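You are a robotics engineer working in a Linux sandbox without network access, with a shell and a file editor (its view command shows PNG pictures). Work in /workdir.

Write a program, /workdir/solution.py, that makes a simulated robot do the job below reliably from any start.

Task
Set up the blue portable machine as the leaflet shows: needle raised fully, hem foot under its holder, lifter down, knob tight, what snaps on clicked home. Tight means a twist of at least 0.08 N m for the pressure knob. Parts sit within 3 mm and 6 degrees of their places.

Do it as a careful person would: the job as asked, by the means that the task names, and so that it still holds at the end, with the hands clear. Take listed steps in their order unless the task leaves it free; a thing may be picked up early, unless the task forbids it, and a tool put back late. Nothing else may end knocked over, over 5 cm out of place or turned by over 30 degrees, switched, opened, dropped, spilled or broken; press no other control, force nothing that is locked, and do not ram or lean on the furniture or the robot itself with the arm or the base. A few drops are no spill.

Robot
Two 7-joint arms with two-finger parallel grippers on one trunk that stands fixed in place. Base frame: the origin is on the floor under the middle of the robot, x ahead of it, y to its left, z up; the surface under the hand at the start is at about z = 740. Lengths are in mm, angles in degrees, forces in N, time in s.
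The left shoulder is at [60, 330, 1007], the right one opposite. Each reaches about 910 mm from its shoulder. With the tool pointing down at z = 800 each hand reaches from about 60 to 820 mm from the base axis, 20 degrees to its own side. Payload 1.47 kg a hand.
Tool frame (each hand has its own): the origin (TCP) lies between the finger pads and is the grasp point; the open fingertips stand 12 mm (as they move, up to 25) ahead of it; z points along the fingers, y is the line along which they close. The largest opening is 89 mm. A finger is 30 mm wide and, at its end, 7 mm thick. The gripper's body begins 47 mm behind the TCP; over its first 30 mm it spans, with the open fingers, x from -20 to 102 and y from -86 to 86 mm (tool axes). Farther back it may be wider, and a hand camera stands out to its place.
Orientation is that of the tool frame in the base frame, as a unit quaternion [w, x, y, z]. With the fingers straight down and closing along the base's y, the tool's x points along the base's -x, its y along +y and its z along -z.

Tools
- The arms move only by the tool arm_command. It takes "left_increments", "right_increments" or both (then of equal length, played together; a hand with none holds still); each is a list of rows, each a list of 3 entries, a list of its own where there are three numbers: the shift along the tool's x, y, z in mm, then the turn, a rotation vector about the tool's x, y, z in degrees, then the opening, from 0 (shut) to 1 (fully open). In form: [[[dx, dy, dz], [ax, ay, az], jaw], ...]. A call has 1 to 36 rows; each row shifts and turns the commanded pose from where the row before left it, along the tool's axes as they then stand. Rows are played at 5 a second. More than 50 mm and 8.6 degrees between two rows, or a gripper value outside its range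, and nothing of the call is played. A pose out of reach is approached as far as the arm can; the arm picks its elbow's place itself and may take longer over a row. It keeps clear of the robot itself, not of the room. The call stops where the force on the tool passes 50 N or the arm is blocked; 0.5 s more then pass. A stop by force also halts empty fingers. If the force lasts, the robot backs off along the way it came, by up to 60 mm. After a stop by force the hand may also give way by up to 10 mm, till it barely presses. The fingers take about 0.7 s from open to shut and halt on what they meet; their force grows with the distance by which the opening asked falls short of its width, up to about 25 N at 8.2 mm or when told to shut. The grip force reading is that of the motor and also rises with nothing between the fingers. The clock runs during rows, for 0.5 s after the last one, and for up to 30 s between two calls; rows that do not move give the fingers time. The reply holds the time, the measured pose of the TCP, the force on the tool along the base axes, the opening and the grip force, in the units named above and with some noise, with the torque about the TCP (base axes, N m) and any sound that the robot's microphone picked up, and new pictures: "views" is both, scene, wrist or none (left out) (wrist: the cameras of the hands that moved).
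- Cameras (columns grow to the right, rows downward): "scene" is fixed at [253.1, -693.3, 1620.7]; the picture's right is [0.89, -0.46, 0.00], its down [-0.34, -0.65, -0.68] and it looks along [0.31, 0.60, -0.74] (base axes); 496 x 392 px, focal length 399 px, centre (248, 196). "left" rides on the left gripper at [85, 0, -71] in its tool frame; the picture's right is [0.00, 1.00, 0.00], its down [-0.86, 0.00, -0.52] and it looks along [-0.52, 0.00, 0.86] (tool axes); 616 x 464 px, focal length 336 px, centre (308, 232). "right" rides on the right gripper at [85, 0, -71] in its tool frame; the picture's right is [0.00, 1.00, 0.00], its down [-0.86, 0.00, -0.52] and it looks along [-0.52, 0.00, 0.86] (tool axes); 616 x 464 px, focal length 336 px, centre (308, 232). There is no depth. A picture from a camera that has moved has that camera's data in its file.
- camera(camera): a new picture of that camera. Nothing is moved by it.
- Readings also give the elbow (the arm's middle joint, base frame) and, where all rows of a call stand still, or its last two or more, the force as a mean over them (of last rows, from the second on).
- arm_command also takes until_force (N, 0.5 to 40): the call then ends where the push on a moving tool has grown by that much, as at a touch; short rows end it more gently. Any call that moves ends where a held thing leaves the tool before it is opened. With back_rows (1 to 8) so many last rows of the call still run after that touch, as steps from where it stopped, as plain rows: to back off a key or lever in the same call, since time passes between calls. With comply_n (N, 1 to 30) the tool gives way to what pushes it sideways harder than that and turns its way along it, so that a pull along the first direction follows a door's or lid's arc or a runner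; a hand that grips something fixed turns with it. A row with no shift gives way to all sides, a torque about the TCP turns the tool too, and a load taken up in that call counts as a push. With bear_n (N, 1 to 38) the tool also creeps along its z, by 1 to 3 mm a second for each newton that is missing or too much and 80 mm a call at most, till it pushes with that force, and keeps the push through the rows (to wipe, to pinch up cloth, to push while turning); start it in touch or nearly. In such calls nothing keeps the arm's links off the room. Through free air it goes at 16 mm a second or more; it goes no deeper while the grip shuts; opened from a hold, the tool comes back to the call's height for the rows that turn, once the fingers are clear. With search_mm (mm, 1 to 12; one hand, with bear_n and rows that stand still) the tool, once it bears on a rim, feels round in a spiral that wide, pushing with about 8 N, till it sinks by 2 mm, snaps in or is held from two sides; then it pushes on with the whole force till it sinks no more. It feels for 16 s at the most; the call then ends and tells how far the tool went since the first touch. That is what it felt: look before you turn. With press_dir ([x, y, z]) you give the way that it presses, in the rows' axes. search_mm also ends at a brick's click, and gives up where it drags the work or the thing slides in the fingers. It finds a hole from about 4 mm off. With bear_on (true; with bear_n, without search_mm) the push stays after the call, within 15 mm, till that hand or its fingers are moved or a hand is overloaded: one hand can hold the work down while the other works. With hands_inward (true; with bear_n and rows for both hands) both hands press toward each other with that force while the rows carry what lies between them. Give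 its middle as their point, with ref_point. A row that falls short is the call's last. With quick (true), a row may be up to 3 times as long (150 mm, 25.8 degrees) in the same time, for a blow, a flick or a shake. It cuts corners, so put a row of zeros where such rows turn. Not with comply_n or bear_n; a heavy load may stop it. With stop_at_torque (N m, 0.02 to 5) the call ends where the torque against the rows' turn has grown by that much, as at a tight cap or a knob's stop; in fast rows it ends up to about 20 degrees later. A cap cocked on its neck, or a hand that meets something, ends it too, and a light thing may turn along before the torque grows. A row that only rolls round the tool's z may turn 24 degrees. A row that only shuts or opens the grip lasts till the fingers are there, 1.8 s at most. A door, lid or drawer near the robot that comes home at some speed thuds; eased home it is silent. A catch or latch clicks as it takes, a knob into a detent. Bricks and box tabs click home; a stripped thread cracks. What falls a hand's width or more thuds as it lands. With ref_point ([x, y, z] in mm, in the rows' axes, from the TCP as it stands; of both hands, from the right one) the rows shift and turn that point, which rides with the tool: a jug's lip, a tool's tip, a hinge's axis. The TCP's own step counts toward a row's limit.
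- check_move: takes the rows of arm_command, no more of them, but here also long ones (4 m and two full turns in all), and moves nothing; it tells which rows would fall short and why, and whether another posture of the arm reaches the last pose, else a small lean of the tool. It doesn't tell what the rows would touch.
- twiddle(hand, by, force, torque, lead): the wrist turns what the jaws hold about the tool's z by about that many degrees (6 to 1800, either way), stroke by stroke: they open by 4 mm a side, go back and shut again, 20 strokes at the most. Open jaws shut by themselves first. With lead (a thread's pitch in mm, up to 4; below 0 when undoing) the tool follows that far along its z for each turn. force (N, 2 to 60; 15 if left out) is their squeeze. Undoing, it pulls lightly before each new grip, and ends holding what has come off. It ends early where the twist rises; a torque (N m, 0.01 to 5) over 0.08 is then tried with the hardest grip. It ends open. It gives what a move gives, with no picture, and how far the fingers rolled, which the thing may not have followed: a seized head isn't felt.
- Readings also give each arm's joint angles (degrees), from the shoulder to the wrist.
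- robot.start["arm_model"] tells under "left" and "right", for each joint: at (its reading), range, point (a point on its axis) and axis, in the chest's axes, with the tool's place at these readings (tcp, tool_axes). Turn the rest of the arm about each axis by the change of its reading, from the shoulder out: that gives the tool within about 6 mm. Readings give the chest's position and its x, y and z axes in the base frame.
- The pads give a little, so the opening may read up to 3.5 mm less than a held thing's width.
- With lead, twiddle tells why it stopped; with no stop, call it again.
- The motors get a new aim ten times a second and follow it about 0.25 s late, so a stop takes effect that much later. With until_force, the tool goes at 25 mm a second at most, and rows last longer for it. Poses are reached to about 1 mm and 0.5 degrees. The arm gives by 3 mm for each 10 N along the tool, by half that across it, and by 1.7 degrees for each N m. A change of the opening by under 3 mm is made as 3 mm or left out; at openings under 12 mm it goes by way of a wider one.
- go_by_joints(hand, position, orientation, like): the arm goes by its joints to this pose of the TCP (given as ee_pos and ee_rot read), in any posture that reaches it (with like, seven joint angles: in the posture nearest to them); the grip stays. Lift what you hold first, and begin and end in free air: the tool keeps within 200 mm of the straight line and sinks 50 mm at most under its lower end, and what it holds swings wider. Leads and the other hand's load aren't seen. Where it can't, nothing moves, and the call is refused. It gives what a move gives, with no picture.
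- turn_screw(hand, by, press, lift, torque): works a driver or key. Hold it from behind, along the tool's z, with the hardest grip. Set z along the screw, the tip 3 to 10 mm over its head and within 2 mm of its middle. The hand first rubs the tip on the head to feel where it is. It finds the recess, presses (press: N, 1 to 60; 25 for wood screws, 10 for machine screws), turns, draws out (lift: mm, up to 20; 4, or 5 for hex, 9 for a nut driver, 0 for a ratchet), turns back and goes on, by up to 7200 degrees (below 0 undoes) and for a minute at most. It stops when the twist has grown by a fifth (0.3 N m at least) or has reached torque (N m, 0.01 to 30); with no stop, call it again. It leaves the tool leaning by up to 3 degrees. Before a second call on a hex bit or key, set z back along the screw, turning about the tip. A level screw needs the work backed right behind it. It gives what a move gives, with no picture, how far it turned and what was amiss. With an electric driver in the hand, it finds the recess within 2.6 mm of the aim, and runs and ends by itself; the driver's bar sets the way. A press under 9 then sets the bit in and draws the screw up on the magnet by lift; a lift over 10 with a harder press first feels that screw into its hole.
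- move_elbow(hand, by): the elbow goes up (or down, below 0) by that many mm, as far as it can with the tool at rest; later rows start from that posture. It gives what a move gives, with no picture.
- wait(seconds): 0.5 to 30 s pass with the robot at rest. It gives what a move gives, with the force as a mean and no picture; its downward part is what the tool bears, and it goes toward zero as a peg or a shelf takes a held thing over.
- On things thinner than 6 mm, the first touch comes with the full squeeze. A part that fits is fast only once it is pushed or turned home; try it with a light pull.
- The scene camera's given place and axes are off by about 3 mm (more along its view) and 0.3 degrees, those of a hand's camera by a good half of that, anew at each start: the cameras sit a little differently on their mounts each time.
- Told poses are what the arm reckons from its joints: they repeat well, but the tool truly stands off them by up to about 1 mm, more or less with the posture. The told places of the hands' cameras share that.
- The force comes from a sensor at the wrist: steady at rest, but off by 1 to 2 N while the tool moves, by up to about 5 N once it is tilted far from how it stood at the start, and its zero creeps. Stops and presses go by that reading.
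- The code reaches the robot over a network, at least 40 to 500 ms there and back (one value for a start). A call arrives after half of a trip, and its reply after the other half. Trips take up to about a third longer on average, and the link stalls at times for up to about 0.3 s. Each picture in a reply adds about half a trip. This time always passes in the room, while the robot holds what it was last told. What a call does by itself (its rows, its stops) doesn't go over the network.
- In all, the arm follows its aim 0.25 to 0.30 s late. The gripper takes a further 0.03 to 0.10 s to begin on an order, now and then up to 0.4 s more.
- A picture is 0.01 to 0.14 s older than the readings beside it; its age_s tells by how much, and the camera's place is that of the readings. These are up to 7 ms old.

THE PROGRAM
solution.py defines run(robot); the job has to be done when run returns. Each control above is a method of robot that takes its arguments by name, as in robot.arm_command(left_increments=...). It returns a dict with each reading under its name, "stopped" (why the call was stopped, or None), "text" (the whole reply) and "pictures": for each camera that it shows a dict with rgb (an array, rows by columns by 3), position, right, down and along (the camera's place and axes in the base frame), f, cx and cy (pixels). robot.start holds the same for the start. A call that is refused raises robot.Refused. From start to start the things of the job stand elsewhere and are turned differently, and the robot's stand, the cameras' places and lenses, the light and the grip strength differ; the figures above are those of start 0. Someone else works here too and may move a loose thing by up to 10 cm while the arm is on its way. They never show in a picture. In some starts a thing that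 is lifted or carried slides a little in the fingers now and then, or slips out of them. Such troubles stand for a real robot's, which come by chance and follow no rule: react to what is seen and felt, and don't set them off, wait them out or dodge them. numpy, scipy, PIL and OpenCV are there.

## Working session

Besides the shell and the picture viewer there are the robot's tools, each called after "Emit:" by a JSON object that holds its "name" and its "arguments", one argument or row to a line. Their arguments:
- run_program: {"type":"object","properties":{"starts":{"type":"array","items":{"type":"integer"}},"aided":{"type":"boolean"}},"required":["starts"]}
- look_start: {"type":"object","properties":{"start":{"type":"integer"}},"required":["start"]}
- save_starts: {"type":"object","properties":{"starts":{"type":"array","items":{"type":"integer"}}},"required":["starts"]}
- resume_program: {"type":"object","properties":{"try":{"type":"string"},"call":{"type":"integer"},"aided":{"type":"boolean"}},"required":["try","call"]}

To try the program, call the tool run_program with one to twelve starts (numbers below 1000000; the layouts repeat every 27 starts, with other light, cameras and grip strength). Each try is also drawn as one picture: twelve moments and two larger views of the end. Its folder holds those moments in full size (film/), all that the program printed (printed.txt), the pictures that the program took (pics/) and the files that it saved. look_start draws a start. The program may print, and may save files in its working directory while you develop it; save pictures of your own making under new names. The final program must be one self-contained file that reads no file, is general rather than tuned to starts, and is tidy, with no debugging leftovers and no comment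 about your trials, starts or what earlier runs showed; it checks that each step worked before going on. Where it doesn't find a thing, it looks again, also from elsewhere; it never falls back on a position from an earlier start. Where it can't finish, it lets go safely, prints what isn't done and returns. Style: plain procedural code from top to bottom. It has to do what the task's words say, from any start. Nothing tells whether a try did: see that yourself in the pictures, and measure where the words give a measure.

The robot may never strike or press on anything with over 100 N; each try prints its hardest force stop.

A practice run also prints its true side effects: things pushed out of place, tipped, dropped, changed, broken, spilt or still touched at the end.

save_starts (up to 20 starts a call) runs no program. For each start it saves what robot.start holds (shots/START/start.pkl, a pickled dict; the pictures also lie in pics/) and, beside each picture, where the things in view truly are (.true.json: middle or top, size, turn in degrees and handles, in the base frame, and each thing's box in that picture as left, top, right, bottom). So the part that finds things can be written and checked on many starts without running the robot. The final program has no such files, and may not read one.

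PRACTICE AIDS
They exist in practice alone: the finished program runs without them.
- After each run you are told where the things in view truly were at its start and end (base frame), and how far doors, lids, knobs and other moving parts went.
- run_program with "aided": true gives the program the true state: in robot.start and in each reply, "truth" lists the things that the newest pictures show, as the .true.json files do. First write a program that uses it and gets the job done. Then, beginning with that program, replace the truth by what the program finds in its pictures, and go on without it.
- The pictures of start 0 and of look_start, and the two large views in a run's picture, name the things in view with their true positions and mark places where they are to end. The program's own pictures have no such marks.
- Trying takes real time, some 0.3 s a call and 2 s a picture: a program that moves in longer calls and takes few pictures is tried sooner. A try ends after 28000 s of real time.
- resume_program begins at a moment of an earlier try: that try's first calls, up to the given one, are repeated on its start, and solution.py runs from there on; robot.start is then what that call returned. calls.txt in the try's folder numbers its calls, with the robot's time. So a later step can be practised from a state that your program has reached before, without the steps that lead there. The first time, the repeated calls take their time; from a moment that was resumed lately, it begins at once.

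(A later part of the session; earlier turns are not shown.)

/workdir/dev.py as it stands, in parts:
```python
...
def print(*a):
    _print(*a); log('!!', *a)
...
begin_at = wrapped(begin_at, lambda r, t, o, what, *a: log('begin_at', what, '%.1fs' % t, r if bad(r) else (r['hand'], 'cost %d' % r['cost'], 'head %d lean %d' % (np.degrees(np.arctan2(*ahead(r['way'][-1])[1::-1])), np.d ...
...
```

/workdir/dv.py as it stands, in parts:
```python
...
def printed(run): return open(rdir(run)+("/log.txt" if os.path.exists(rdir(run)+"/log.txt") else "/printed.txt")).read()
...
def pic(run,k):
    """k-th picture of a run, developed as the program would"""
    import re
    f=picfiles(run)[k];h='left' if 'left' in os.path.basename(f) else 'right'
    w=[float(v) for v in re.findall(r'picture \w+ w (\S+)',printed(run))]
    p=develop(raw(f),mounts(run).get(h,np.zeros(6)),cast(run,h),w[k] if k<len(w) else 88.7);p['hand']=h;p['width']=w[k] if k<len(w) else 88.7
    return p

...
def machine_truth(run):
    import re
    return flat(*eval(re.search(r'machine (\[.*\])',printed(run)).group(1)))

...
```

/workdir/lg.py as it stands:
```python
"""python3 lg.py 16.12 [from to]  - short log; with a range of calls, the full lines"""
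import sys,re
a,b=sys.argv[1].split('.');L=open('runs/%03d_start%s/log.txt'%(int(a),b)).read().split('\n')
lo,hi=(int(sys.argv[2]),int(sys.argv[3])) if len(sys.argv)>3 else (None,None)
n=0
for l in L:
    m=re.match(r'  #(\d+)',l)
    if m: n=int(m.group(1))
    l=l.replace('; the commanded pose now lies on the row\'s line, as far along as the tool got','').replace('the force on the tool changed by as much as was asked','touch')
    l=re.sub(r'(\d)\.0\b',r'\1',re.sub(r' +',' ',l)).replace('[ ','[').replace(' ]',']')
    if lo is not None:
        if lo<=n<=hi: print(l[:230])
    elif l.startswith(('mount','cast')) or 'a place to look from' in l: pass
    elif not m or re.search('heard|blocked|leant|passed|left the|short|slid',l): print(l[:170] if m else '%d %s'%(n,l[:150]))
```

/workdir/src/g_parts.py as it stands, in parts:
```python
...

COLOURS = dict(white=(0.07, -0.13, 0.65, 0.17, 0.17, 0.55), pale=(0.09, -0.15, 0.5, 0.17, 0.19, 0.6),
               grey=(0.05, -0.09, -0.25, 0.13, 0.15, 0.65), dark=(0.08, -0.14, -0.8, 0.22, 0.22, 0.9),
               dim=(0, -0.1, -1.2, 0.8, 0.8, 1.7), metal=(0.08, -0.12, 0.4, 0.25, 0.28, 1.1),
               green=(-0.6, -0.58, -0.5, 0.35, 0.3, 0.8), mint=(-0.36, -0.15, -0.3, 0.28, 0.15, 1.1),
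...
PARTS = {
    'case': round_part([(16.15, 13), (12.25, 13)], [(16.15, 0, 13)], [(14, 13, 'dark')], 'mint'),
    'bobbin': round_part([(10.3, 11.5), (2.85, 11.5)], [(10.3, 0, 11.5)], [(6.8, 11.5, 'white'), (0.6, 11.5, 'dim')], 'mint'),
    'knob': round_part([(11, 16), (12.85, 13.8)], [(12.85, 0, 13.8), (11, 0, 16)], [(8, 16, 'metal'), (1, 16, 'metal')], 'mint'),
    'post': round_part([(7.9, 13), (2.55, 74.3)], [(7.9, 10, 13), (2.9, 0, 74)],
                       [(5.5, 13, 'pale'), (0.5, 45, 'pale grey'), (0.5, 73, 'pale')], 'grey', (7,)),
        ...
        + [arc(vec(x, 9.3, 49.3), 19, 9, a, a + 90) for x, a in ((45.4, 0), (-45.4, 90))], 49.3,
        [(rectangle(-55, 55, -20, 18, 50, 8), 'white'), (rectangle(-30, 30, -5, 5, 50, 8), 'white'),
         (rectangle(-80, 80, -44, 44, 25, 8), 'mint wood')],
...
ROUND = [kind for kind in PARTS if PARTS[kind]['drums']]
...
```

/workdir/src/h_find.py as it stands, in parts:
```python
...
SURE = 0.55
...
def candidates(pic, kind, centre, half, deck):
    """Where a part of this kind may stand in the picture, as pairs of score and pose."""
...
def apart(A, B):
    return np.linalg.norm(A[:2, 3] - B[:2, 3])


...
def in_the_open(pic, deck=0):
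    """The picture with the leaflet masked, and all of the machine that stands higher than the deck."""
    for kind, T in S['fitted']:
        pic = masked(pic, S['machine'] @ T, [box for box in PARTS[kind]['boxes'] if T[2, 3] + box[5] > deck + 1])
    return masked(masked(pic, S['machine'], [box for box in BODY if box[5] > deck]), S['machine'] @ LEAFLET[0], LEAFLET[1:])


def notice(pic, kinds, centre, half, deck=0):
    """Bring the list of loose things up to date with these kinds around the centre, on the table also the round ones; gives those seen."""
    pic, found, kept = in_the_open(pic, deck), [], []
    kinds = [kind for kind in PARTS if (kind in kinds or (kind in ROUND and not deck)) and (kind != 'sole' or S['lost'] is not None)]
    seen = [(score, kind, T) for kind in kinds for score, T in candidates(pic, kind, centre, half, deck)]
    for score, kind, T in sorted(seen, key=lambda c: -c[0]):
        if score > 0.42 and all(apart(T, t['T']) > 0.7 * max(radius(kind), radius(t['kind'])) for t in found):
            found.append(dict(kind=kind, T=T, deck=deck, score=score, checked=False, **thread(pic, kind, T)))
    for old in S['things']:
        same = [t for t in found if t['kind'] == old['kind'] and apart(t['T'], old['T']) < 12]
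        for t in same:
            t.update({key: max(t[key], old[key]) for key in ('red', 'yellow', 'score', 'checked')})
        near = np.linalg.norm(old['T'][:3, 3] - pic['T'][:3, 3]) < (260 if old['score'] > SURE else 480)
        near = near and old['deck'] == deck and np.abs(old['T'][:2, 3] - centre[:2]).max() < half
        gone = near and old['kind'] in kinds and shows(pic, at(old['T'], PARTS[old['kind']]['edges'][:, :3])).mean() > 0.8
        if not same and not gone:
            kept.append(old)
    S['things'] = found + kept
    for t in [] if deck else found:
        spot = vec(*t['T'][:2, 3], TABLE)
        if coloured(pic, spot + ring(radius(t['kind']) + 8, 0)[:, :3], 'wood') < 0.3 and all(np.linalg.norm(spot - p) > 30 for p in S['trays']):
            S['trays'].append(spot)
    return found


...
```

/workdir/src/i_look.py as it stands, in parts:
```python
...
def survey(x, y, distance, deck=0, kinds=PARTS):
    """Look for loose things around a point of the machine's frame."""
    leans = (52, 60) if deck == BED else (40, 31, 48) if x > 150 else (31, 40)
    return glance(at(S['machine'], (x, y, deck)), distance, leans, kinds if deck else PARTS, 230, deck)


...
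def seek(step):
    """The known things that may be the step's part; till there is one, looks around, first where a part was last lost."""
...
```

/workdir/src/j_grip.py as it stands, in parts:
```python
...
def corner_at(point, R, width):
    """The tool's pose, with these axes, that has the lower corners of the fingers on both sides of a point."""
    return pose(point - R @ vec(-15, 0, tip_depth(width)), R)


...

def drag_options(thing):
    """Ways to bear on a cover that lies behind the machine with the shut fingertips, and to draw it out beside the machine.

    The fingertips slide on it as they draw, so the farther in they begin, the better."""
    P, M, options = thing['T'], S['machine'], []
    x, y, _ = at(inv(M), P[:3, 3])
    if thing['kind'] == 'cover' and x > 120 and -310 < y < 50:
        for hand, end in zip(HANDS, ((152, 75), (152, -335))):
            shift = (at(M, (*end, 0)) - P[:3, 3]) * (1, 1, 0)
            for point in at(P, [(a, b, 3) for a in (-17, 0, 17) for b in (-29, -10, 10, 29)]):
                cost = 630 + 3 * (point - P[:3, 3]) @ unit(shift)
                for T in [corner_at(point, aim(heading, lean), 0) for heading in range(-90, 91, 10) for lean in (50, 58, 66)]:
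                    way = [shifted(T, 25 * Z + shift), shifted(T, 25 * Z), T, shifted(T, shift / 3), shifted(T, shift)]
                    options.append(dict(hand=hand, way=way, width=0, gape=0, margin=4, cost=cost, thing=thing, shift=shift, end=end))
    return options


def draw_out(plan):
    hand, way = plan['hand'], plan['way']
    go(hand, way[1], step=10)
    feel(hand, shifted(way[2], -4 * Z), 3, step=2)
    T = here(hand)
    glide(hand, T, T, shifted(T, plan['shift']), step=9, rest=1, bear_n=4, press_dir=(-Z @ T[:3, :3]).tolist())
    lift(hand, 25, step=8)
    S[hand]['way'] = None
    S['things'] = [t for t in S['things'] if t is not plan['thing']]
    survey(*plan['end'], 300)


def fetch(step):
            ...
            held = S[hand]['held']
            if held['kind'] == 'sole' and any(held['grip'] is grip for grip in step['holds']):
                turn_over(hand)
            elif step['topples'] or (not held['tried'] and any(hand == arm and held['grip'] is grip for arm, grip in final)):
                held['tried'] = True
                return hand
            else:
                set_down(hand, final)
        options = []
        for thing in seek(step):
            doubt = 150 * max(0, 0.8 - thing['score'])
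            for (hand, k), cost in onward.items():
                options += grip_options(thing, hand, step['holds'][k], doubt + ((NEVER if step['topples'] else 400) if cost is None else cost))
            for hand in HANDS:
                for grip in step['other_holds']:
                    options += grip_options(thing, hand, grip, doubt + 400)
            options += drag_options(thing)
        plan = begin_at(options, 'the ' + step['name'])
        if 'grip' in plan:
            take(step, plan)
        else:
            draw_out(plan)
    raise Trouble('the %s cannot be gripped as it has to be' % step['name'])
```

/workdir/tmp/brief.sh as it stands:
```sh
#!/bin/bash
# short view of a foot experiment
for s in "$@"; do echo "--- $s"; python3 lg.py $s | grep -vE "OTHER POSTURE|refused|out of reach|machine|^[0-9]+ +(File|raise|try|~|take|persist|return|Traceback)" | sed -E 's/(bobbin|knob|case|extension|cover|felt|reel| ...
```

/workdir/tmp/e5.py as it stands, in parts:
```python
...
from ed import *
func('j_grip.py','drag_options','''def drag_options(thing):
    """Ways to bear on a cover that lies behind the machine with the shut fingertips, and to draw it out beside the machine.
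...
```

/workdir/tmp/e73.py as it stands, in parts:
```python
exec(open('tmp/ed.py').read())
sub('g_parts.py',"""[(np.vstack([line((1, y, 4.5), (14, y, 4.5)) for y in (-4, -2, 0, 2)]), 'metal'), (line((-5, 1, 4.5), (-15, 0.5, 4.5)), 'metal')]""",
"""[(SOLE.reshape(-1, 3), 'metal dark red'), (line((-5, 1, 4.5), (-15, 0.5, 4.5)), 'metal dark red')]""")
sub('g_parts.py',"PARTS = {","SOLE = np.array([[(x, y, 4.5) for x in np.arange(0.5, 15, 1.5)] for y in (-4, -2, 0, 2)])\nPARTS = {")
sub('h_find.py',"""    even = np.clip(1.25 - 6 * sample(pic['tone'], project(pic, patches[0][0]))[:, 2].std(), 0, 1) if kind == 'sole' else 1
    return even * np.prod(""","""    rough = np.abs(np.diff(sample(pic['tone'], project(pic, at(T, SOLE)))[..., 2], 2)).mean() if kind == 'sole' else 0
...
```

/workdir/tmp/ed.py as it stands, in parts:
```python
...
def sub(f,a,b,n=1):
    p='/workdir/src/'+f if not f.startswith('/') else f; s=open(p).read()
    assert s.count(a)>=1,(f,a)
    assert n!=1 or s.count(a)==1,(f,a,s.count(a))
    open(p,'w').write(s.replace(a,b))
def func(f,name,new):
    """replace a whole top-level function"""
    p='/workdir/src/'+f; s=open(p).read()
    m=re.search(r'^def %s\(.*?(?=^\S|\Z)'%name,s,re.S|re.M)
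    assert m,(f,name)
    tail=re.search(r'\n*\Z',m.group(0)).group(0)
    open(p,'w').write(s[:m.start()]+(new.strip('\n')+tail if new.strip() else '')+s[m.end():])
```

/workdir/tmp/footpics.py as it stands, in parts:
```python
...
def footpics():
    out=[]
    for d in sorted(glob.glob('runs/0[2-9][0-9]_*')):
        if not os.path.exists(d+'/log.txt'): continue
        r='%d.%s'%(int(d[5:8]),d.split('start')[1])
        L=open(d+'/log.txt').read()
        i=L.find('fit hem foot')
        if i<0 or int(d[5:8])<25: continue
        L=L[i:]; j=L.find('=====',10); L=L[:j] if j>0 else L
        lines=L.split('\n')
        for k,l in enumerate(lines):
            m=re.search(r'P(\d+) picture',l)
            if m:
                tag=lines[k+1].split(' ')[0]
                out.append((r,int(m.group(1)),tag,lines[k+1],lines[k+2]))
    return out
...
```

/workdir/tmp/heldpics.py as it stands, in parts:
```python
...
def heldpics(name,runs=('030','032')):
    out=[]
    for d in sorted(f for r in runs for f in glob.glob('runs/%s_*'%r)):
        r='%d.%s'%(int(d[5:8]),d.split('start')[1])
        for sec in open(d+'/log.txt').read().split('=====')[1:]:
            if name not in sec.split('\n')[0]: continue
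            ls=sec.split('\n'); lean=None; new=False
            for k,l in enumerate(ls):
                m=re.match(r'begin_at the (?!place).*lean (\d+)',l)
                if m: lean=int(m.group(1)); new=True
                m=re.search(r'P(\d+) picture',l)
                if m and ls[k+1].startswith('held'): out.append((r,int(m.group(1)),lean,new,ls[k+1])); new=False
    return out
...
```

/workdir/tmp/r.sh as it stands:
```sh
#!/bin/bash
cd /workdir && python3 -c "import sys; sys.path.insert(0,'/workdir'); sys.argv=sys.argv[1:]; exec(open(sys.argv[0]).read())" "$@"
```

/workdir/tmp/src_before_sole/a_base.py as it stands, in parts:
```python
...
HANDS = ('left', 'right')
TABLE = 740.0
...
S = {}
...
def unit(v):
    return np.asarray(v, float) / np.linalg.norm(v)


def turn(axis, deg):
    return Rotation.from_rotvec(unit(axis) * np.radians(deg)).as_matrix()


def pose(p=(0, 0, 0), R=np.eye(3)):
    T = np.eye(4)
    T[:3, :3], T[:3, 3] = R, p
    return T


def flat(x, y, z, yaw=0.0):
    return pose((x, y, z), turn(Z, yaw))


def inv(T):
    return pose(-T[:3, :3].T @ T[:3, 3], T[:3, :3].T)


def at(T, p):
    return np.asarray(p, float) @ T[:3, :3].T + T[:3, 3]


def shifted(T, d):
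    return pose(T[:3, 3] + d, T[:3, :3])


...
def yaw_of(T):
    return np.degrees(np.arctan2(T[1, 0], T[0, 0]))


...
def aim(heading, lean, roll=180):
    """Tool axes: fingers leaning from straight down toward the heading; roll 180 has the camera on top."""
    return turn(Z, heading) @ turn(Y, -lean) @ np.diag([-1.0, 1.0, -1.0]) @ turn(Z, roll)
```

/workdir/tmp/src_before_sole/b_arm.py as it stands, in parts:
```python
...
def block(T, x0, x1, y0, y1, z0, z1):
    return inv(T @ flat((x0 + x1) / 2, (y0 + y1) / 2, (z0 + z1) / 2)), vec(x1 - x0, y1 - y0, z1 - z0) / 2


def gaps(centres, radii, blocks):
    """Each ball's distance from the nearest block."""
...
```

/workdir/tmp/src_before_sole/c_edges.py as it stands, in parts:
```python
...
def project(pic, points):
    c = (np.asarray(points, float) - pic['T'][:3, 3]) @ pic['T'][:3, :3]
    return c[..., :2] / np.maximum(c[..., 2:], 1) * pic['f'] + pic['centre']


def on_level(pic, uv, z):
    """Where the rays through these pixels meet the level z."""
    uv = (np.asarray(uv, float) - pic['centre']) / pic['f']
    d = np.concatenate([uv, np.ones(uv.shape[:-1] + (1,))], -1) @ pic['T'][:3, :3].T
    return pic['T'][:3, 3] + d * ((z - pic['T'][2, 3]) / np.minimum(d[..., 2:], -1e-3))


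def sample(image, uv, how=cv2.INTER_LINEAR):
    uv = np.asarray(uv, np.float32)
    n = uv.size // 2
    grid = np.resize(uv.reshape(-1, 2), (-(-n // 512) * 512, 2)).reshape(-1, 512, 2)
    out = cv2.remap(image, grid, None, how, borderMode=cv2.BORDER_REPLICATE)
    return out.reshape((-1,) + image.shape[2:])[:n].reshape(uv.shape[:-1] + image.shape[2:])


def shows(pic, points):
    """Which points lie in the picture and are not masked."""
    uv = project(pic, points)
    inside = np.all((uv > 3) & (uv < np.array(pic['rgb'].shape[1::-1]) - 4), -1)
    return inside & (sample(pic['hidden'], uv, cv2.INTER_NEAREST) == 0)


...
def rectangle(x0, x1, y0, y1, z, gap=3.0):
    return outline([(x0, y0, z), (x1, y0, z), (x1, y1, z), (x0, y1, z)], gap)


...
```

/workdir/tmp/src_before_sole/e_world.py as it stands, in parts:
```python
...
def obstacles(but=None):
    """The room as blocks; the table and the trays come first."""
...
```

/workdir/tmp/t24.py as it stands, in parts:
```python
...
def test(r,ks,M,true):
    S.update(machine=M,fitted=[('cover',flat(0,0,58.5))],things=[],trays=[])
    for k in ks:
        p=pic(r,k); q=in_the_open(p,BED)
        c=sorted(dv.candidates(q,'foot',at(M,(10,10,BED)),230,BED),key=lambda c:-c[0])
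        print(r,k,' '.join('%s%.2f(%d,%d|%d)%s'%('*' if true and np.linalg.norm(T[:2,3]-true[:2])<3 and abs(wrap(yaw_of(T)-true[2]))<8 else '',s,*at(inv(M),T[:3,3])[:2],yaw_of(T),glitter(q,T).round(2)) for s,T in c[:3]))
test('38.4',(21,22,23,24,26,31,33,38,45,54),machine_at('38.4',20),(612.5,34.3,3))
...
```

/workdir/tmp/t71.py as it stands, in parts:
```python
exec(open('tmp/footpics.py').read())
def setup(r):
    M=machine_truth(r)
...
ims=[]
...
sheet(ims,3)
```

View /workdir/tmp/o.png

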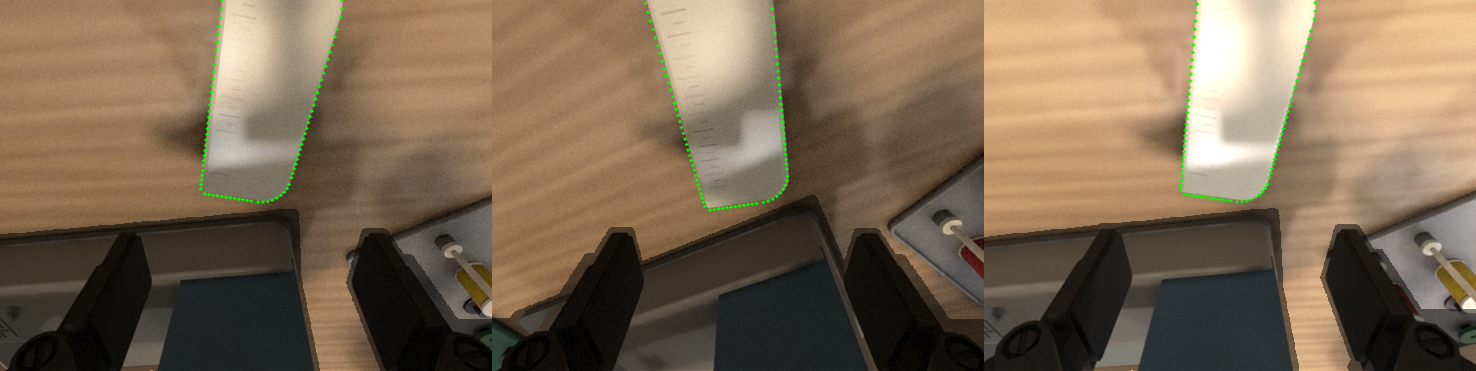

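```bash
cd /workdir; cat >> tmp/t71.py <<'E'
for r,k in (('53.59',26),('53.59',28),('46.32',23)):
    setup(r); p=in_the_open(pic(r,k)); T=flat(807,-261,740,163); q=at(T,PARTS['extension']['patches'][0][0][:,:3]); q=q[shows(p,q)]
    t=sample(p['tone'],project(p,q)); print(np.percentile(t,[5,25,50,75,95],axis=0).T)
    w=at(T,PARTS['extension']['patches'][2][0][:,:3]); w=w[shows(p,w)]; print('wood',np.percentile(sample(p['tone'],project(p,w)),[5,25,50,75,95],axis=0).T)
E
tmp/r.sh tmp/t71.py | tail -18; cat x14.py; tmp/brief.sh 53.72 | grep -A32 'fit bed ext' | cut -c1-160; tmp/brief.sh 46.41 | grep -A24 'fit bed ext' | cut -c1-160;  tmp/brief.sh 45.49 | grep -A24 'fit left spool post' | cut -c1-160
```

```text
[[ 0.05  0.09  0.1   0.13  0.14]
 [-0.25 -0.23 -0.21 -0.17 -0.1 ]
 [-0.24 -0.18  0.17  0.42  0.66]]
wood [[ 0.24  0.26  0.28  0.31  0.32]
 [-0.45 -0.41 -0.38 -0.35 -0.29]
 [-0.88 -0.75 -0.44 -0.17  0.01]]
[[ 0.06  0.08  0.11  0.12  0.13]
 [-0.24 -0.23 -0.22 -0.2  -0.11]
 [-0.25 -0.2   0.11  0.31  0.49]]
wood [[ 0.24  0.26  0.28  0.3   0.33]
 [-0.44 -0.42 -0.39 -0.37 -0.34]
 [-0.98 -0.83 -0.4  -0.16 -0.08]]
[[ 0.04  0.09  0.1   0.12  0.14]
 [-0.23 -0.22 -0.19 -0.17 -0.13]
 [-0.06 -0.02  0.26  0.44  0.56]]
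wood [[ 0.25  0.27  0.29  0.31  0.32]
 [-0.44 -0.39 -0.36 -0.35 -0.32]
 [-0.71 -0.56 -0.38 -0.17 -0.09]]
def run(robot):
    foot = part_steps()[-1]
    try:
        begin(robot)
        notice(find_machine(), PARTS, S['machine'][:3, 3], 450)
        S['views'] = [survey(*AROUND[k]) for k in (2, 0)]
        def wave(step):
            hand = fetch(step)
            S[hand]['held']['tried'] = False
            t0 = DEV['clock']; log('WAVE grip width', S[hand]['width'], 'z', here(hand)[2, 3])
            try:
                for k in range(10):
                    for p, h in (((430, 200, 850), 30), ((450, -20, 900), -10)):
                        q = best_posture(hand, [pose(p, aim(h, 67))], obstacles())[0]
                        park(other(hand)); travel(hand, q)
                measure_held(hand, look(hand))
            finally:
                log('WAVE end after %.0f s' % (DEV['clock'] - t0), 'w', S[hand]['width'])
            set_down(hand, [(hand, step['holds'][0])])
        for _ in range(3):
            persist(wave, foot)
    except Exception:
        print(traceback.format_exc())
166 ===== fit bed extension call 166 t 246 cpu 40
169 begin_at the bed extension 0.2s ('right', 'cost 88', 'head -28 lean 39', 
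171 locate extension [508. -218.1 740. 0. 0. -28.9] 0.95 
174 locate extension [508. -218.3 740. -0. -0. -28.9] 0.79 
 #186 t276 r [406.6 10.3 952.8] F [-8.4 4.1 0.9] tz 0.00 w 0 stopped (right hand): the held thing left the tool
186 begin_at the place of the bed extension 0.6s stopped (right hand): the held thing left the tool
186 !! Trying again: stopped (right hand): the held thing left the tool
193 begin_at the bed extension 0.4s ('left', 'cost 128', 'head 16 lean 40', 
195 locate extension [463.4 -47.7 740. 0. -0. 16.4] 0.93 
198 locate extension [464.3 -47.4 740. 0. 0. 16.5] 0.81 
 #207 t315 l [442.4 -52.9 823.5] F [0. -0.4 -0.6] tz 0.03 w 20.4 stopped in row 8 (left hand): the held thing left the tool
210 !! Trying again: stopped in row 8 (left hand): the held thing left the tool
217 begin_at the bed extension 0.3s ('left', 'cost 165', 'head 26 lean 39', 
219 locate extension [464.3 -48.2 740. 0. -0. 16.7] 0.95 
222 locate extension [464.9 -47.6 740. 0. 0. 16.7] 0.80 
239 begin_at the place of the bed extension 0.9s ('left', 'cost 96', 'head 0 lean 40', 
241 held moved [-1.3 -0.1 -1.5 0.1 0.1 -0.5] 0.83
241 marks [-0.5 -0.5 0.2 0.3] 0.97 M [643.3 -15.4 740.2] 0.19
244 held moved [-1.4 -0. -1.3 0. 0.2 -0.6] 0.87
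246  height 10
248  height -0.3
248  height -0.3
251 begin_at the place of the bed extension 0.2s ('left', 'cost 72', 'head 0 lean 39', 
253 marks [-0.2 0.3 0.2 0.1] 0.97 M [643.2 -15.1 740.2] 0.25
253 inspect [-0.5 15.7 0.4 0.6 0.6 0.2] 0.97
257 begin_at the side of the extension 0.4s ('left', 'cost 37', 'head -26 lean 30', 
265 begin_at the place of the bed extension 0.6s ('left', 'cost 126', 'head 0 lean 40', 
268 inspect [0.9 -0.1 -0.3 0.4 0.1 -0.4] 0.92
268 fitted bed extension [0.9 -0.1 -0.3 0.4 0.1 -0.4] clicks 1
268 ===== fit empty bobbin call 268 t 424 cpu 67
273 begin_at the empty bobbin 0.6s ('right', 'cost 49', 'head 12 lean 40', 
275 locate bobbin [592.3 158.9 744. -0. 0. 0.] 0.98 
278 locate bobbin [592.4 158.8 744. -0. 0. 0.] 0.99 
150 ===== fit bed extension call 150 t 205 cpu 28
155 begin_at the bed extension 6.3s ('left', 'cost 774', 'head -63 lean 54', 
157 locate extension [859.4 41.8 740. -0. 0. 116.7] 0.93 
160 locate extension [859.5 41.7 740. 0. -0. 116.7] 0.93 
178 begin_at a bare place on the table 0.6s ('left', 'cost 22', 'head -140 lean 54', 
 #179 t258 l [445.1 64.5 830.5] F [-0.3 0.8 0.1] tz 0.01 w 3.6 stopped in row 1 (left hand): the held thing left the tool
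180 !! Trying again: the part has left the fingers
185 begin_at the bed extension 0.1s ('left', 'cost 103', 'head 40 lean 40', 
187 locate extension [410. 48.2 740. 0. 0. 40.5] 0.93 
190 locate extension [410.5 48.7 740. 0. 0. 40.5] 0.76 
199 begin_at the place of the bed extension 0.2s ('left', 'cost 101', 'head 0 lean 39', 
201 held moved [0.4 -0. -0.9 0. 0.2 0.] 0.83
201 marks [-0.5 -0.2 -0.1 0.4] 0.77 M [642.5 85.4 739.9] 0.36
204 held moved [0.4 -0. -0.8 0.1 0.2 0.] 0.83
209  height 10
210  height -0.5
210  height -0.5
213 begin_at the place of the bed extension 0.1s ('left', 'cost 120', 'head 0 lean 40', 
215 marks [-0.3 -0. -0.3 0.3] 0.86 M [642.6 85.2 739.7] 0.70
215 inspect [0.1 17.4 -0.4 0.1 0.2 -0.3] 0.90
217 begin_at the side of the extension 0.1s ('left', 'cost 36', 'head -25 lean 29', 
225 begin_at the place of the bed extension 0.4s ('left', 'cost 142', 'head 0 lean 39', 
228 inspect [0.8 0. -0.3 0.3 0.2 -0.7] 0.94
228 fitted bed extension [0.8 0. -0.3 0.3 0.2 -0.7] clicks 1
228 ===== fit empty bobbin call 228 t 335 cpu 44
427 ===== fit left spool post call 427 t 759 cpu 52
430 begin_at the left spool post 0.3s ('right', 'cost 36', 'head 10 lean 41', 
432 locate post [664.3 -216.9 747. 0. 0. 0.] 1.00 
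435 locate post [664.4 -216.8 747. 0. 0. 0.] 0.88 
449 begin_at the place of the left spool post 0.2s ('right', 'cost 11', 'head 34 lean 41', 
451 held moved [1. -0.2 0.3 -0. -0. -0.] 0.79
451 marks [-0.3 0.2 -0.2 0.3] 0.92 M [588.7 185.1 739.8] 0.86
454 held moved [0.8 -0.1 0.2 -0. 0.1 -0.] 0.85
461  height 10.8
462  height 1.7
 #463 t812 r [641. 63.3 1020.8] F [-5.5 -3.3 16.7] tz -0.01 w 5.2 until_force=25 heard: snap
464  height 0.5
 #466 t817 r [642.2 63.8 1042.9] F [-0.2 1.5 -0.1] tz 0.01 w 12.8 stopped in row 3 (right hand): the held thing left the tool
468 !! Trying again: stopped in row 3 (right hand): the held thing left the tool
468 begin_at the place of the left spool post 0.1s ('right', 'cost 68', 'head 34 lean 42', 
470 inspect [0. -0.1 0.3 0. -0.1 -0.] 0.98
470 fitted left spool post [0. -0.1 0.3 0. -0.1 -0.] clicks 3
470 ===== fit right spool post call 470 t 822 cpu 56
480 begin_at the right spool post 0.3s ('right', 'cost 78', 'head 15 lean 41', 
482 locate post [666.9 -166.9 747. 0. 0. 0.] 1.00 
485 locate post [667. -166.8 747. 0. 0. 0.] 0.87 
498 begin_at the place of the right spool post 0.2s ('right', 'cost 13', 'head 30 lean 42', 
500 held moved [-0.5 0. 0.2 0.1 0.2 -0.] 0.79
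500 marks [0.3 0.2 -0.5 0.1] 0.95 M [588.8 185.2 739.5] 0.95
503 held moved [-0.8 -0.1 0. 0. 0.4 -0.] 0.79
```

```bash
cd /workdir; cat dev.py; cat build.py rs.py; grep -n NEVER src/b_arm.py | head -2; cat tmp/ed.py; ls runs/053_start65 | head -30
```

```text
# ---- development only
import time, pickle, traceback, base64
np.set_printoptions(precision=1, suppress=True, linewidth=200)
KEYS = {(359, 157, 1155): 0, (352, 172, 1133): 1, (380, 92, 1154): 2, (392, 246, 1094): 3, (366, 140, 1112): 4, (383, 87, 1076): 5, (373, 118, 1132): 6, (415, 205, 1081): 7, (337, 201, 1166): 8, (340, 195, 1162): 9, (363, 147, 1155): 10, (372, 122, 1126): 11, (361, 152, 1139): 12, (332, 208, 1182): 13, (362, 147, 1136): 14, (444, 336, 1121): 15, (362, 150, 1138): 16, (346, 184, 1172): 17, (370, 128, 1103): 18, (349, 176, 1119): 19}
DEV = dict(n=-1, pic=-1, h='left', log=open('log.txt', 'w'), clock=0, fit=None)
_print = print
def log(*a):
    _print(*a, file=DEV['log'], flush=True)
def print(*a):
    _print(*a); log('!!', *a)
def start_id(robot):
    p = np.array(robot.start['left_ee_pos'])
    return next((n for k, n in KEYS.items() if np.abs(p - k).max() < 2), None)
_note = note
def note(reply):
    r = _note(reply)
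    DEV['n'] += 1; DEV['clock'] = reply['clock']
    extra = [l for l in reply['text'].split('\n') if not l.startswith(('left_', 'right_', 'left joints', 'right joints', 'clock', 'chest', 'It is shown', 'truth', 'stops so far'))]
    h = DEV['h']
    if DEV['n']:
        log('  #%d t%.0f %s' % (DEV['n'], reply['clock'], h[0]), S[h]['T'][:3, 3], 'F', S[h]['force'], 'tz %.2f' % (S[h]['torque'] @ S[h]['T'][:3, 2]), 'w', S[h]['width'], DEV.pop('what', ''), ' | '.join(extra).replace('; the commanded pose is now the measured one', '')[:300])
    return r
_play = play
def play(hand, rows, **o):
    DEV['h'] = hand; DEV['what'] = ' '.join('%s=%s' % (k, v) for k, v in o.items() if k != 'press_dir')
    return _play(hand, rows, **o)
_travel = travel
def travel(hand, goal):
    DEV['h'] = hand; DEV['what'] = 'travel'
    if type(S['robot']).__name__ != 'Spy':
        rb = S['robot']; g = rb.go_by_joints
        class Spy:
            spied = True
            def __getattr__(self, k): return getattr(rb, k)
            def go_by_joints(self, **k):
                q0 = S[k['hand']]['joints']
                try: r = g(**k)
                except rb.Refused as e:
                    log('   refused', q0.round().tolist(), np.round(k['like']).tolist(), str(e)[:300]); raise
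                q = np.array(r[k['hand'] + '_joint angles'])
                if np.abs(q - k['like']).max() > 6: log('   OTHER POSTURE', q0.round().tolist(), np.round(k['like']).tolist(), q.round().tolist())
                return r
        S['robot'] = Spy()
    r = _travel(hand, goal)
    if not r: log('travel refused')
    return r
_look = look
def look(h):
    p = _look(h); DEV['n'] += 1; DEV['pic'] += 1; p['n'] = DEV['pic']
    log('  #%d P%d picture %s w %.1f' % (DEV['n'], p['n'], h, S[h]['width']))
    return p
_fit_edges = fit_edges
def fit_edges(pics, models, *a, **k):
    x, share = _fit_edges(pics, models, *a, **k)
    DEV['fit'] = pics, models(x), share
    DEV['fits'] = DEV.get('fits', [])[-20:] + [DEV['fit']]
    return x, share
def overlay(tag):
    pics, models, share = DEV['fit']
    pic = pics[-1]; uv = project(pic, models[-1][:, :3]); ok = shows(pic, models[-1][:, :3])
    if not ok.any(): ok[:] = True
    r = np.clip(np.ptp(uv[ok], axis=0).max() / 2 + 15, 50, 260); s = 200 / r; o = (uv[ok].max(0) + uv[ok].min(0)) / 2 - r
    im = cv2.warpAffine(pic['rgb'][:, :, ::-1], np.array([[s, 0, -o[0] * s], [0, s, -o[1] * s]]), (400, 400), flags=cv2.INTER_CUBIC)
    im = np.clip(255 * (im / 255 * 1.1) ** 0.8, 0, 255).astype(np.uint8)
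    for p, k in zip(np.clip((uv - o) * s, -999, 999), ok):
        cv2.circle(im, (int(p[0] * 8), int(p[1] * 8)), 7, (0, 255, 0) if k else (0, 0, 255), -1, cv2.LINE_AA, 3)
    cv2.putText(im, '%d %s %.2f' % (pic.get('n', -1), tag, share), (3, 14), 0, 0.5, (0, 255, 255), 1)
    cv2.imwrite('dbg_%03d_%s.jpg' % (pic.get('n', -1), tag), im)
    return share
def six(T):
    return np.r_[T[:3, 3], rotvec(T[:3, :3])]
def wrapped(f, after):
    def g(*a, **k):
        t = time.process_time()
        try: r = f(*a, **k)
        except Trouble as e:
            after(e, time.process_time() - t, *a); raise
        after(r, time.process_time() - t, *a)
        return r
    return g
def bad(r): return isinstance(r, Trouble)
calibrate = wrapped(calibrate, lambda r, t, h: (log('mount', h, S[h]['mount'].tolist()), log('cast', h, S[h]['cast'].tolist())))
find_machine = wrapped(find_machine, lambda r, t: bad(r) or log('machine', [*map(float, S['machine'][:3, 3].round(2)), round(float(yaw_of(S['machine'])), 2)]))
notice = wrapped(notice, lambda r, t, *a: log('notice %.1fs' % t, ' '.join('%s(%d,%d,%d|%d %.2f%s)' % (v['kind'], *v['T'][:3, 3], yaw_of(v['T']), v['score'], ' ' + (thread_of(v) or '') if v['kind'] in ('bobbin', 'reel') else '') for v in r)))
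locate = wrapped(locate, lambda r, t, pics, kind, *a: log('locate', kind, six(r[0]), '%.2f' % r[1], overlay('loc') and ''))
find_marks = wrapped(find_marks, lambda r, t, *a: log('marks', r if bad(r) else r[0], '%.2f' % overlay('marks'), 'M', S['machine'][:3, 3], '%.2f' % yaw_of(S['machine'])))
begin_at = wrapped(begin_at, lambda r, t, o, what, *a: log('begin_at', what, '%.1fs' % t, r if bad(r) else (r['hand'], 'cost %d' % r['cost'], 'head %d lean %d' % (np.degrees(np.arctan2(*ahead(r['way'][-1])[1::-1])), np.degrees(np.arccos(np.clip(-r['way'][-1][2, 2], -1, 1)))), S[r['hand']]['joints'].round().tolist())))
_measure_held = measure_held
def measure_held(hand, pic):
    try: return _measure_held(hand, pic)
    finally:
        held = S[hand]['held']
        if held:
            P = pic['tool'] @ inv(held['G']); share = max(f[2] for f in DEV['fits'] if f[0][-1].get('n') == pic['n'])
            DEV['fit'] = [pic], [placed(P, edges_seen(PARTS[held['kind']], P, pic))], share
            log('held moved', six(held['first'] @ inv(held['G'])), '%.2f' % overlay('held'))
height_over = wrapped(height_over, lambda r, t, *a: log('   height %.1f' % r))
gauge = wrapped(gauge, lambda r, t, h, *a: bad(r) or log('gauged %.1f' % sunk(S[h]['held'])))
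press_on = wrapped(press_on, lambda r, t, *a: log('pressed', a[2], r if bad(r) else '%.1f' % r))
twist_on = wrapped(twist_on, lambda r, t, *a: log('   twist %.3f' % r))
def best_overlay(tag):
    DEV['fit'] = max([f for f in DEV['fits'] if f[0][-1].get('n') == DEV['pic']] or DEV['fits'], key=lambda f: f[2])
    return overlay(tag)
inspect = wrapped(inspect, lambda r, t, step: log('inspect', r if bad(r) else six(r[1]), '%.2f' % best_overlay('insp')))
foot_offset = wrapped(foot_offset, lambda r, t, *a: log('foot offset', r if bad(r) else six(r)))
note_fitted = wrapped(note_fitted, lambda r, t, step, Q: log('fitted' if not bad(r) else 'NOT FITTED', step['name'], six(Q), 'clicks', S['clicks']))
mark_angle = wrapped(mark_angle, lambda r, t, pic: log('mark', r))
lifter_angle = wrapped(lifter_angle, lambda r, t, pic: log('lifter', r))
_persist = persist
def persist(action, *what):
    log('=====', action.__name__, what[0]['name'] if what else '', 'call', DEV['n'], 't %.0f' % DEV['clock'], 'cpu %.0f' % time.process_time())
    pickle.dump({k: v for k, v in S.items() if k not in ('robot', 'views')}, open('state_%04d.pkl' % DEV['n'], 'wb'))
    return _persist(action, *what)
_run = run
def run(robot):
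    try: _run(robot)
    except Exception: print(traceback.format_exc())
    log('===== END t %.0f cpu %.0f' % (DEV['clock'], time.process_time()))
def only(robot, names, views=(2, 1, 0)):
    steps = {s['name']: s for s in part_steps()}
    try:
        begin(robot)
        notice(find_machine(), PARTS, S['machine'][:3, 3], 450)
        S['views'] = [survey(*AROUND[k]) for k in views]
        for name in names:
            try: persist(fit, steps[name]) if name in steps else persist(globals()[name])
            except Trouble as e:
                print('Not done:', name, e); S['placed'] = []
                if any(S[h]['held'] for h in HANDS): break
        for hand in HANDS: park(hand)
    except Exception:
        print(traceback.format_exc())
    _print('\n' * 2000)

def resume(robot, state=None, **jaw):
    S.update(robot=robot, clicks=0, setbacks=0, machine=None, room=None, things=[], trays=[], fitted=[], placed=[], lost=None, sore=[], missed=[], views=[])
    for hand in HANDS: S[hand] = dict(jaw=WIDEST, held=None, way=None, mount=np.zeros(6), cast=np.zeros(3))
    if state: S.update(pickle.loads(base64.b64decode(state)))
    note(robot.start)
    for hand in HANDS: S[hand]['jaw'] = jaw.get(hand, S[hand]['width'])
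import glob,sys
src=''.join(open(f).read() for f in sorted(glob.glob('/workdir/src/[a-y]_*.py')))
for f in sys.argv[1:]: src+=open(f).read()
open('/workdir/solution.py','w').write(src)
compile(src,'s','exec')
"""python3 rs.py 23.7 48 body.py : builds solution.py with STATE from that run's state file"""
import sys,base64,subprocess
a,b=sys.argv[1].split('.')
st=base64.b64encode(open('/workdir/runs/%03d_start%s/state_%04d.pkl'%(int(a),b,int(sys.argv[2])),'rb').read()).decode()
open('/workdir/tmp/st.py','w').write('\nSTATE = %r\n'%st)
subprocess.run(['python3','build.py','dev.py','tmp/st.py',*sys.argv[3:]],cwd='/workdir',check=True)
13:NEVER = 1000
137:    cost = np.sum(np.maximum(0, 25 - spare) ** 2, 1) * 0.2 + NEVER * (spare.min(1) < 3) + 0.15 * np.maximum(0, 20 - np.abs(joints[:, 5])) ** 2
import re,sys
def sub(f,a,b,n=1):
    p='/workdir/src/'+f if not f.startswith('/') else f; s=open(p).read()
    assert s.count(a)>=1,(f,a)
    assert n!=1 or s.count(a)==1,(f,a,s.count(a))
    open(p,'w').write(s.replace(a,b))
def func(f,name,new):
    """replace a whole top-level function"""
    p='/workdir/src/'+f; s=open(p).read()
    m=re.search(r'^def %s\(.*?(?=^\S|\Z)'%name,s,re.S|re.M)
    assert m,(f,name)
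    tail=re.search(r'\n*\Z',m.group(0)).group(0)
    open(p,'w').write(s[:m.start()]+(new.strip('\n')+tail if new.strip() else '')+s[m.end():])
calls.txt
dbg_006_loc.jpg
dbg_007_loc.jpg
dbg_008_held.jpg
dbg_008_marks.jpg
dbg_009_held.jpg
dbg_010_insp.jpg
dbg_011_loc.jpg
dbg_012_loc.jpg
dbg_013_held.jpg
dbg_013_marks.jpg
dbg_014_held.jpg
dbg_015_insp.jpg
dbg_016_loc.jpg
dbg_017_loc.jpg
dbg_018_held.jpg
dbg_018_marks.jpg
dbg_019_held.jpg
dbg_020_insp.jpg
dbg_021_insp.jpg
dbg_022_loc.jpg
dbg_023_loc.jpg
film
film.png
log.txt
pics
printed.txt
solution.py
state_0023.pkl
state_0053.pkl
```

```bash
cd /workdir; rm -rf tmp/src_053; cp -r src tmp/src_053; cat > tmp/e70.py <<'E'
exec(open('tmp/ed.py').read())
sub('g_parts.py',"""COLOURS = dict(white=(0.07, -0.13, 0.65, 0.17, 0.17, 0.55), pale=(0.09, -0.15, 0.5, 0.17, 0.19, 0.6),
""","""COLOURS = dict(white=(0.07, -0.13, 0.65, 0.17, 0.17, 0.55), pale=(0.09, -0.15, 0.5, 0.17, 0.19, 0.6),
               cream=(0.11, -0.2, 0.3, 0.1, 0.11, 0.8),
""")
sub('g_parts.py',"""[(rectangle(-55, 55, -20, 18, 50, 8), 'white'), (rectangle(-30, 30, -5, 5, 50, 8), 'white'),""",
"""[(rectangle(-55, 55, -20, 18, 50, 8), 'white cream'), (rectangle(-30, 30, -5, 5, 50, 8), 'white cream'),""")
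sub('h_find.py',"""    for score, kind, T in sorted(seen, key=lambda c: -c[0]):
""","""    for score, kind, T in sorted(seen, key=lambda c: -c[0] - 0.12 * any(t['kind'] == c[1] and apart(t['T'], c[2]) < 5 for t in S['things'])):
""")
func('j_grip.py','drag_options','''
def ways_out(thing):
    """Where a flat part that is hard to grip may be drawn, as hand, shift and cost.

    A cover behind the machine goes out beside it; after setbacks any flat part may go to where it has more room."""
    P, M = thing['T'], S['machine']
    x, y, _ = at(inv(M), P[:3, 3])
    if thing['kind'] == 'cover' and x > 120 and -310 < y < 50:
        return [(hand, (at(M, (152, end, 0)) - P[:3, 3]) * (1, 1, 0), 630) for hand, end in zip(HANDS, (75, -335))]
    if S['setbacks'] < 2 or thing['deck'] or thing['kind'] in ROUND:
        return []
    rim = at(P, rectangle(*PARTS[thing['kind']]['boxes'][0][:4], 5)[:, :3])
    blocks = obstacles(thing)[1:] + [block(M, -900, -330, -900, 900, 0, 50)]
    shift = max([60 * turn(Z, a) @ X for a in range(90, 271, 15)],
                key=lambda shift: sum(min(gaps(rim + k * shift, 0, blocks).min(), 50) for k in (0.2, 0.5, 1)))
    return [(hand, shift, 800) for hand in HANDS]


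def drag_options(thing):
    """Ways to bear on a part with the shut fingertips and draw it along; they slide on it, so the farther back they begin, the better."""
    P, options = thing['T'], []
    _, x, _, y, _, z = PARTS[thing['kind']]['boxes'][0]
    for hand, shift, cost in ways_out(thing):
        for point in at(P, [(a * x, b * y, z) for a in (-0.7, 0, 0.7) for b in (-0.8, -0.3, 0.3, 0.8)]):
            for T in [corner_at(point, aim(heading, lean), 0) for heading in range(-90, 91, 10) for lean in (35, 50, 58, 66)]:
                way = [shifted(T, 25 * Z + shift), shifted(T, 25 * Z), T, shifted(T, shift / 3), shifted(T, shift)]
                options.append(dict(hand=hand, way=way, width=0, gape=0, margin=4, thing=thing, shift=shift,
                                    cost=cost + 3 * (point - P[:3, 3]) @ unit(shift)))
    return options
''')
sub('j_grip.py',"    survey(*plan['end'], 300)","    survey(*at(inv(S['machine']), plan['thing']['T'][:3, 3] + plan['shift'])[:2], 300)")
sub('j_grip.py',"""        options = []
        for thing in seek(step):
""","""        things, options = seek(step), []
        for thing in things:
""")
sub('j_grip.py',"""        plan = begin_at(options, 'the ' + step['name'])
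        if 'grip' in plan:""","""        try:
            plan = begin_at(options, 'the ' + step['name'])
        except Trouble:
            for thing in things:
                thing.update(score=min(thing['score'], SURE), checked=False)
            raise
        if 'grip' in plan:""")
E
python3 tmp/e70.py; tmp/r.sh tmp/t71.py | grep -E '^(53|46)' | sed 's/np.float64//g'
cat > tmp/t72.py <<'E'
exec(open('tmp/footpics.py').read())
import re,sys
def setup(r):
    M=machine_truth(r)
    S.update(machine=M,room=pose(M[:3,3]),things=[],trays=[],fitted=[],placed=[],lost=None,sore=[],missed=[],setbacks=0)
new=PARTS['extension']['patches']; old=[(p,c.replace(' cream','')) for p,c in new]
for d in sorted(glob.glob('runs/%s_*'%sys.argv[1])):
    r='%d.%s'%(int(d[5:8]),d.split('start')[1]); setup(r)
    L=printed(r); i=L.find('fit bed ext'); m=re.findall(r'P(\d+) picture',L[i:])[0]
    for k in [2,3,4,5,int(m)]:
        p=in_the_open(pic(r,k)); c=on_level(p,p['centre'],TABLE); out=[]
        for pat in (old,new):
            PARTS['extension']['patches']=pat
            cs=sorted(candidates(p,'extension',c,450 if k==2 else 230,0),key=lambda c:-c[0]); f=[]
            for s,T in cs:
                if s>0.36 and all(apart(T,U)>45 for _,U in f): f.append((s,T))
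            out.append(' '.join('%.2f(%d,%d|%d)'%(s,*T[:2,3],yaw_of(T)) for s,T in f))
        if out[0] or out[1]: print(r,k,out[0],' => ',out[1])
E
(tmp/r.sh tmp/t72.py 053 > tmp/a.txt &  tmp/r.sh tmp/t72.py 047 > tmp/b.txt; wait); cat tmp/a.txt tmp/b.txt
```

```text
53.59 26 [((0.76), [808.0, -261.0, 740.0], 163), ((0.7), [808.0, -261.0, 740.0], -17), ((0.63), [799.0, -258.0, 740.0], 163), ((0.65), [799.0, -258.0, 740.0], -17), ((0.62), [829.0, -268.0, 740.0], 163), ((0.57), [829.0, -268.0, 739.0], -17), ((0.5), [849.0, -274.0, 739.0], 163), ((0.51), [848.0, -274.0, 739.0], -17)]
53.59 28 [((0.79), [808.0, -262.0, 739.0], 163), ((0.7), [808.0, -262.0, 739.0], -17), ((0.64), [799.0, -259.0, 739.0], 163), ((0.62), [799.0, -260.0, 739.0], -17), ((0.64), [833.0, -270.0, 740.0], 163), ((0.58), [835.0, -270.0, 740.0], -17), ((0.51), [847.0, -274.0, 739.0], 163), ((0.53), [847.0, -274.0, 739.0], -17)]
46.32 23 [((0.79), [808.0, -261.0, 739.0], 163), ((0.74), [808.0, -261.0, 739.0], -17), ((0.61), [824.0, -266.0, 739.0], 163), ((0.58), [827.0, -267.0, 739.0], -17), ((0.57), [787.0, -255.0, 739.0], 163), ((0.57), [788.0, -255.0, 739.0], -17), ((0.55), [846.0, -273.0, 739.0], 163), ((0.55), [846.0, -273.0, 739.0], -17)]
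53.58 2 0.97(432,63|-98)  =>  0.97(432,63|-98)
53.58 3 0.97(433,62|-98) 0.45(426,17|81)  =>  0.97(433,62|-98) 0.46(426,17|81)
53.58 4   =>  0.42(670,-418|80)
53.58 22 0.96(431,63|-98)  =>  0.96(431,63|-98)
53.59 2 0.88(807,-259|163)  =>  0.88(807,-259|163) 0.59(830,73|3)
53.59 3 0.98(807,-260|163)  =>  0.98(807,-260|163) 0.57(833,63|4)
53.59 5 0.50(805,-263|163)  =>  
53.59 26 0.52(831,-268|163)  =>  0.77(808,-261|163)
53.61 2 0.70(390,-141|-61)  =>  0.70(390,-141|-61)
53.61 3 0.88(389,-142|-61)  =>  0.88(389,-142|-61)
53.61 4   =>  0.40(703,-432|19) 0.37(720,-370|109)
53.61 22 0.96(389,-142|-61)  =>  0.96(389,-142|-61)
53.62 2 0.96(410,35|45)  =>  0.96(410,35|45)
53.62 3 0.96(412,34|45)  =>  0.96(412,34|45)
53.62 4   =>  0.40(681,-359|-11) 0.38(725,-320|-101) 0.36(614,-261|-11)
53.62 29 0.96(411,33|45) 0.39(374,-4|45)  =>  0.96(411,33|45) 0.39(374,-4|45)
53.63 2 0.94(452,121|-112)  =>  0.94(452,121|-112)
53.63 3 0.97(452,118|-112)  =>  0.97(452,118|-112)
53.63 4   =>  0.43(695,-280|84)
53.63 22 0.96(452,118|-112)  =>  0.96(452,118|-112)
53.65 2 0.63(443,-143|72)  =>  0.63(443,-143|72)
53.65 3 0.96(442,-143|72)  =>  0.96(442,-143|72)
53.65 22 0.95(443,-145|72) 0.37(429,-191|-107)  =>  0.95(443,-145|72) 0.38(429,-191|-107)
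53.66 2 0.99(446,-29|-156)  =>  0.99(446,-29|-156)
53.66 3 0.96(446,-31|-156)  =>  0.96(446,-31|-156)
53.66 22 0.96(446,-30|-156)  =>  0.96(446,-30|-156)
53.67 2 0.97(471,4|17)  =>  0.97(471,4|17)
53.67 3 0.96(471,1|17)  =>  0.96(471,1|17)
53.67 4   =>  0.40(689,-338|13) 0.37(714,-296|103)
53.67 22 0.96(471,3|17) 0.37(425,-10|17)  =>  0.96(471,3|17) 0.37(425,-10|17)
53.68 2 0.65(859,39|116)  =>  0.65(859,39|116)
53.68 22 0.95(858,40|116)  =>  0.95(858,40|116)
53.69 2 0.77(443,187|-128)  =>  0.77(443,187|-128)
53.69 3 0.97(443,187|-128)  =>  0.97(443,187|-128)
53.69 4   =>  0.42(649,-199|98)
53.69 5 0.67(444,189|-128)  =>  0.67(444,189|-128)
53.69 22 0.96(442,188|-128)  =>  0.96(442,188|-128)
53.70 2 0.75(502,-143|-143)  =>  0.75(502,-143|-143)
53.70 3 0.96(502,-142|-143)  =>  0.96(502,-142|-143)
53.70 4 0.61(503,-147|-142)  =>  
53.70 27 0.96(501,-143|-142)  =>  0.96(501,-143|-142)
53.72 2 0.73(508,-216|-28)  =>  0.73(508,-216|-28)
53.72 3 0.99(508,-217|-28)  =>  0.99(508,-217|-28)
53.72 4 0.97(507,-217|-28)  =>  0.97(507,-217|-28)
53.72 26 0.97(508,-218|-28) 0.37(464,-193|150)  =>  0.97(508,-218|-28) 0.37(464,-193|150)
47.52 2 0.96(456,-28|122)  =>  0.96(456,-28|122)
47.52 3 0.96(455,-27|122)  =>  0.96(455,-27|122)
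47.52 4   =>  0.44(672,-419|69)
47.52 25 0.96(456,-28|122)  =>  0.96(456,-28|122)
47.53 2 0.98(454,102|26)  =>  0.98(454,102|26)
47.53 3 0.99(452,103|26)  =>  0.99(452,103|26)
47.53 22 0.96(452,102|26)  =>  0.96(452,102|26)
47.54 2 0.93(411,-80|-105)  =>  0.93(411,-80|-105)
47.54 3 0.87(412,-80|-105)  =>  0.87(412,-80|-105)
47.54 4   =>  0.41(724,-364|112)
47.54 26 0.97(412,-81|-106) 0.39(425,-33|-106)  =>  0.97(412,-81|-106) 0.39(425,-33|-106)
47.55 2 0.98(406,29|-1)  =>  0.98(406,29|-1)
47.55 3 0.98(405,30|-1)  =>  0.98(405,30|-1)
47.55 23 0.97(405,30|-1)  =>  0.97(405,30|-1)
47.56 3 0.99(397,-153|-161)  =>  0.99(397,-153|-161)
47.56 4 0.89(396,-152|-161)  =>  0.89(396,-152|-161)
47.56 5   =>  0.39(694,-387|85)
47.56 23 0.96(396,-151|-161)  =>  0.96(396,-151|-161)
47.64 2 0.87(427,-94|-87)  =>  0.87(427,-94|-87)
47.64 3 0.97(427,-95|-87)  =>  0.97(427,-95|-87)
47.64 25 0.97(427,-96|-87)  =>  0.97(427,-96|-87)
47.71 2 0.96(489,-32|-35)  =>  0.98(489,-32|-35)
47.71 3 0.94(489,-30|-35)  =>  0.94(489,-30|-35)
47.71 4   =>  0.41(741,-294|87)
47.71 25 0.96(488,-32|-35)  =>  0.96(488,-32|-35)
47.73 2 0.97(457,-62|10)  =>  0.97(457,-62|10)
47.73 3 0.96(457,-62|10)  =>  0.96(457,-62|10)
47.73 22 0.96(456,-63|10)  =>  0.96(456,-63|10)Traceback (most recent call last):
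  File "<string>", line 1, in <module>
    import sys; sys.path.insert(0,'/workdir'); sys.argv=sys.argv[1:]; exec(open(sys.argv[0]).read())
                                                                      ~~~~^^^^^^^^^^^^^^^^^^^^^^^^^^
  File "<string>", line 9, in <module>
IndexError: list index out of range
```

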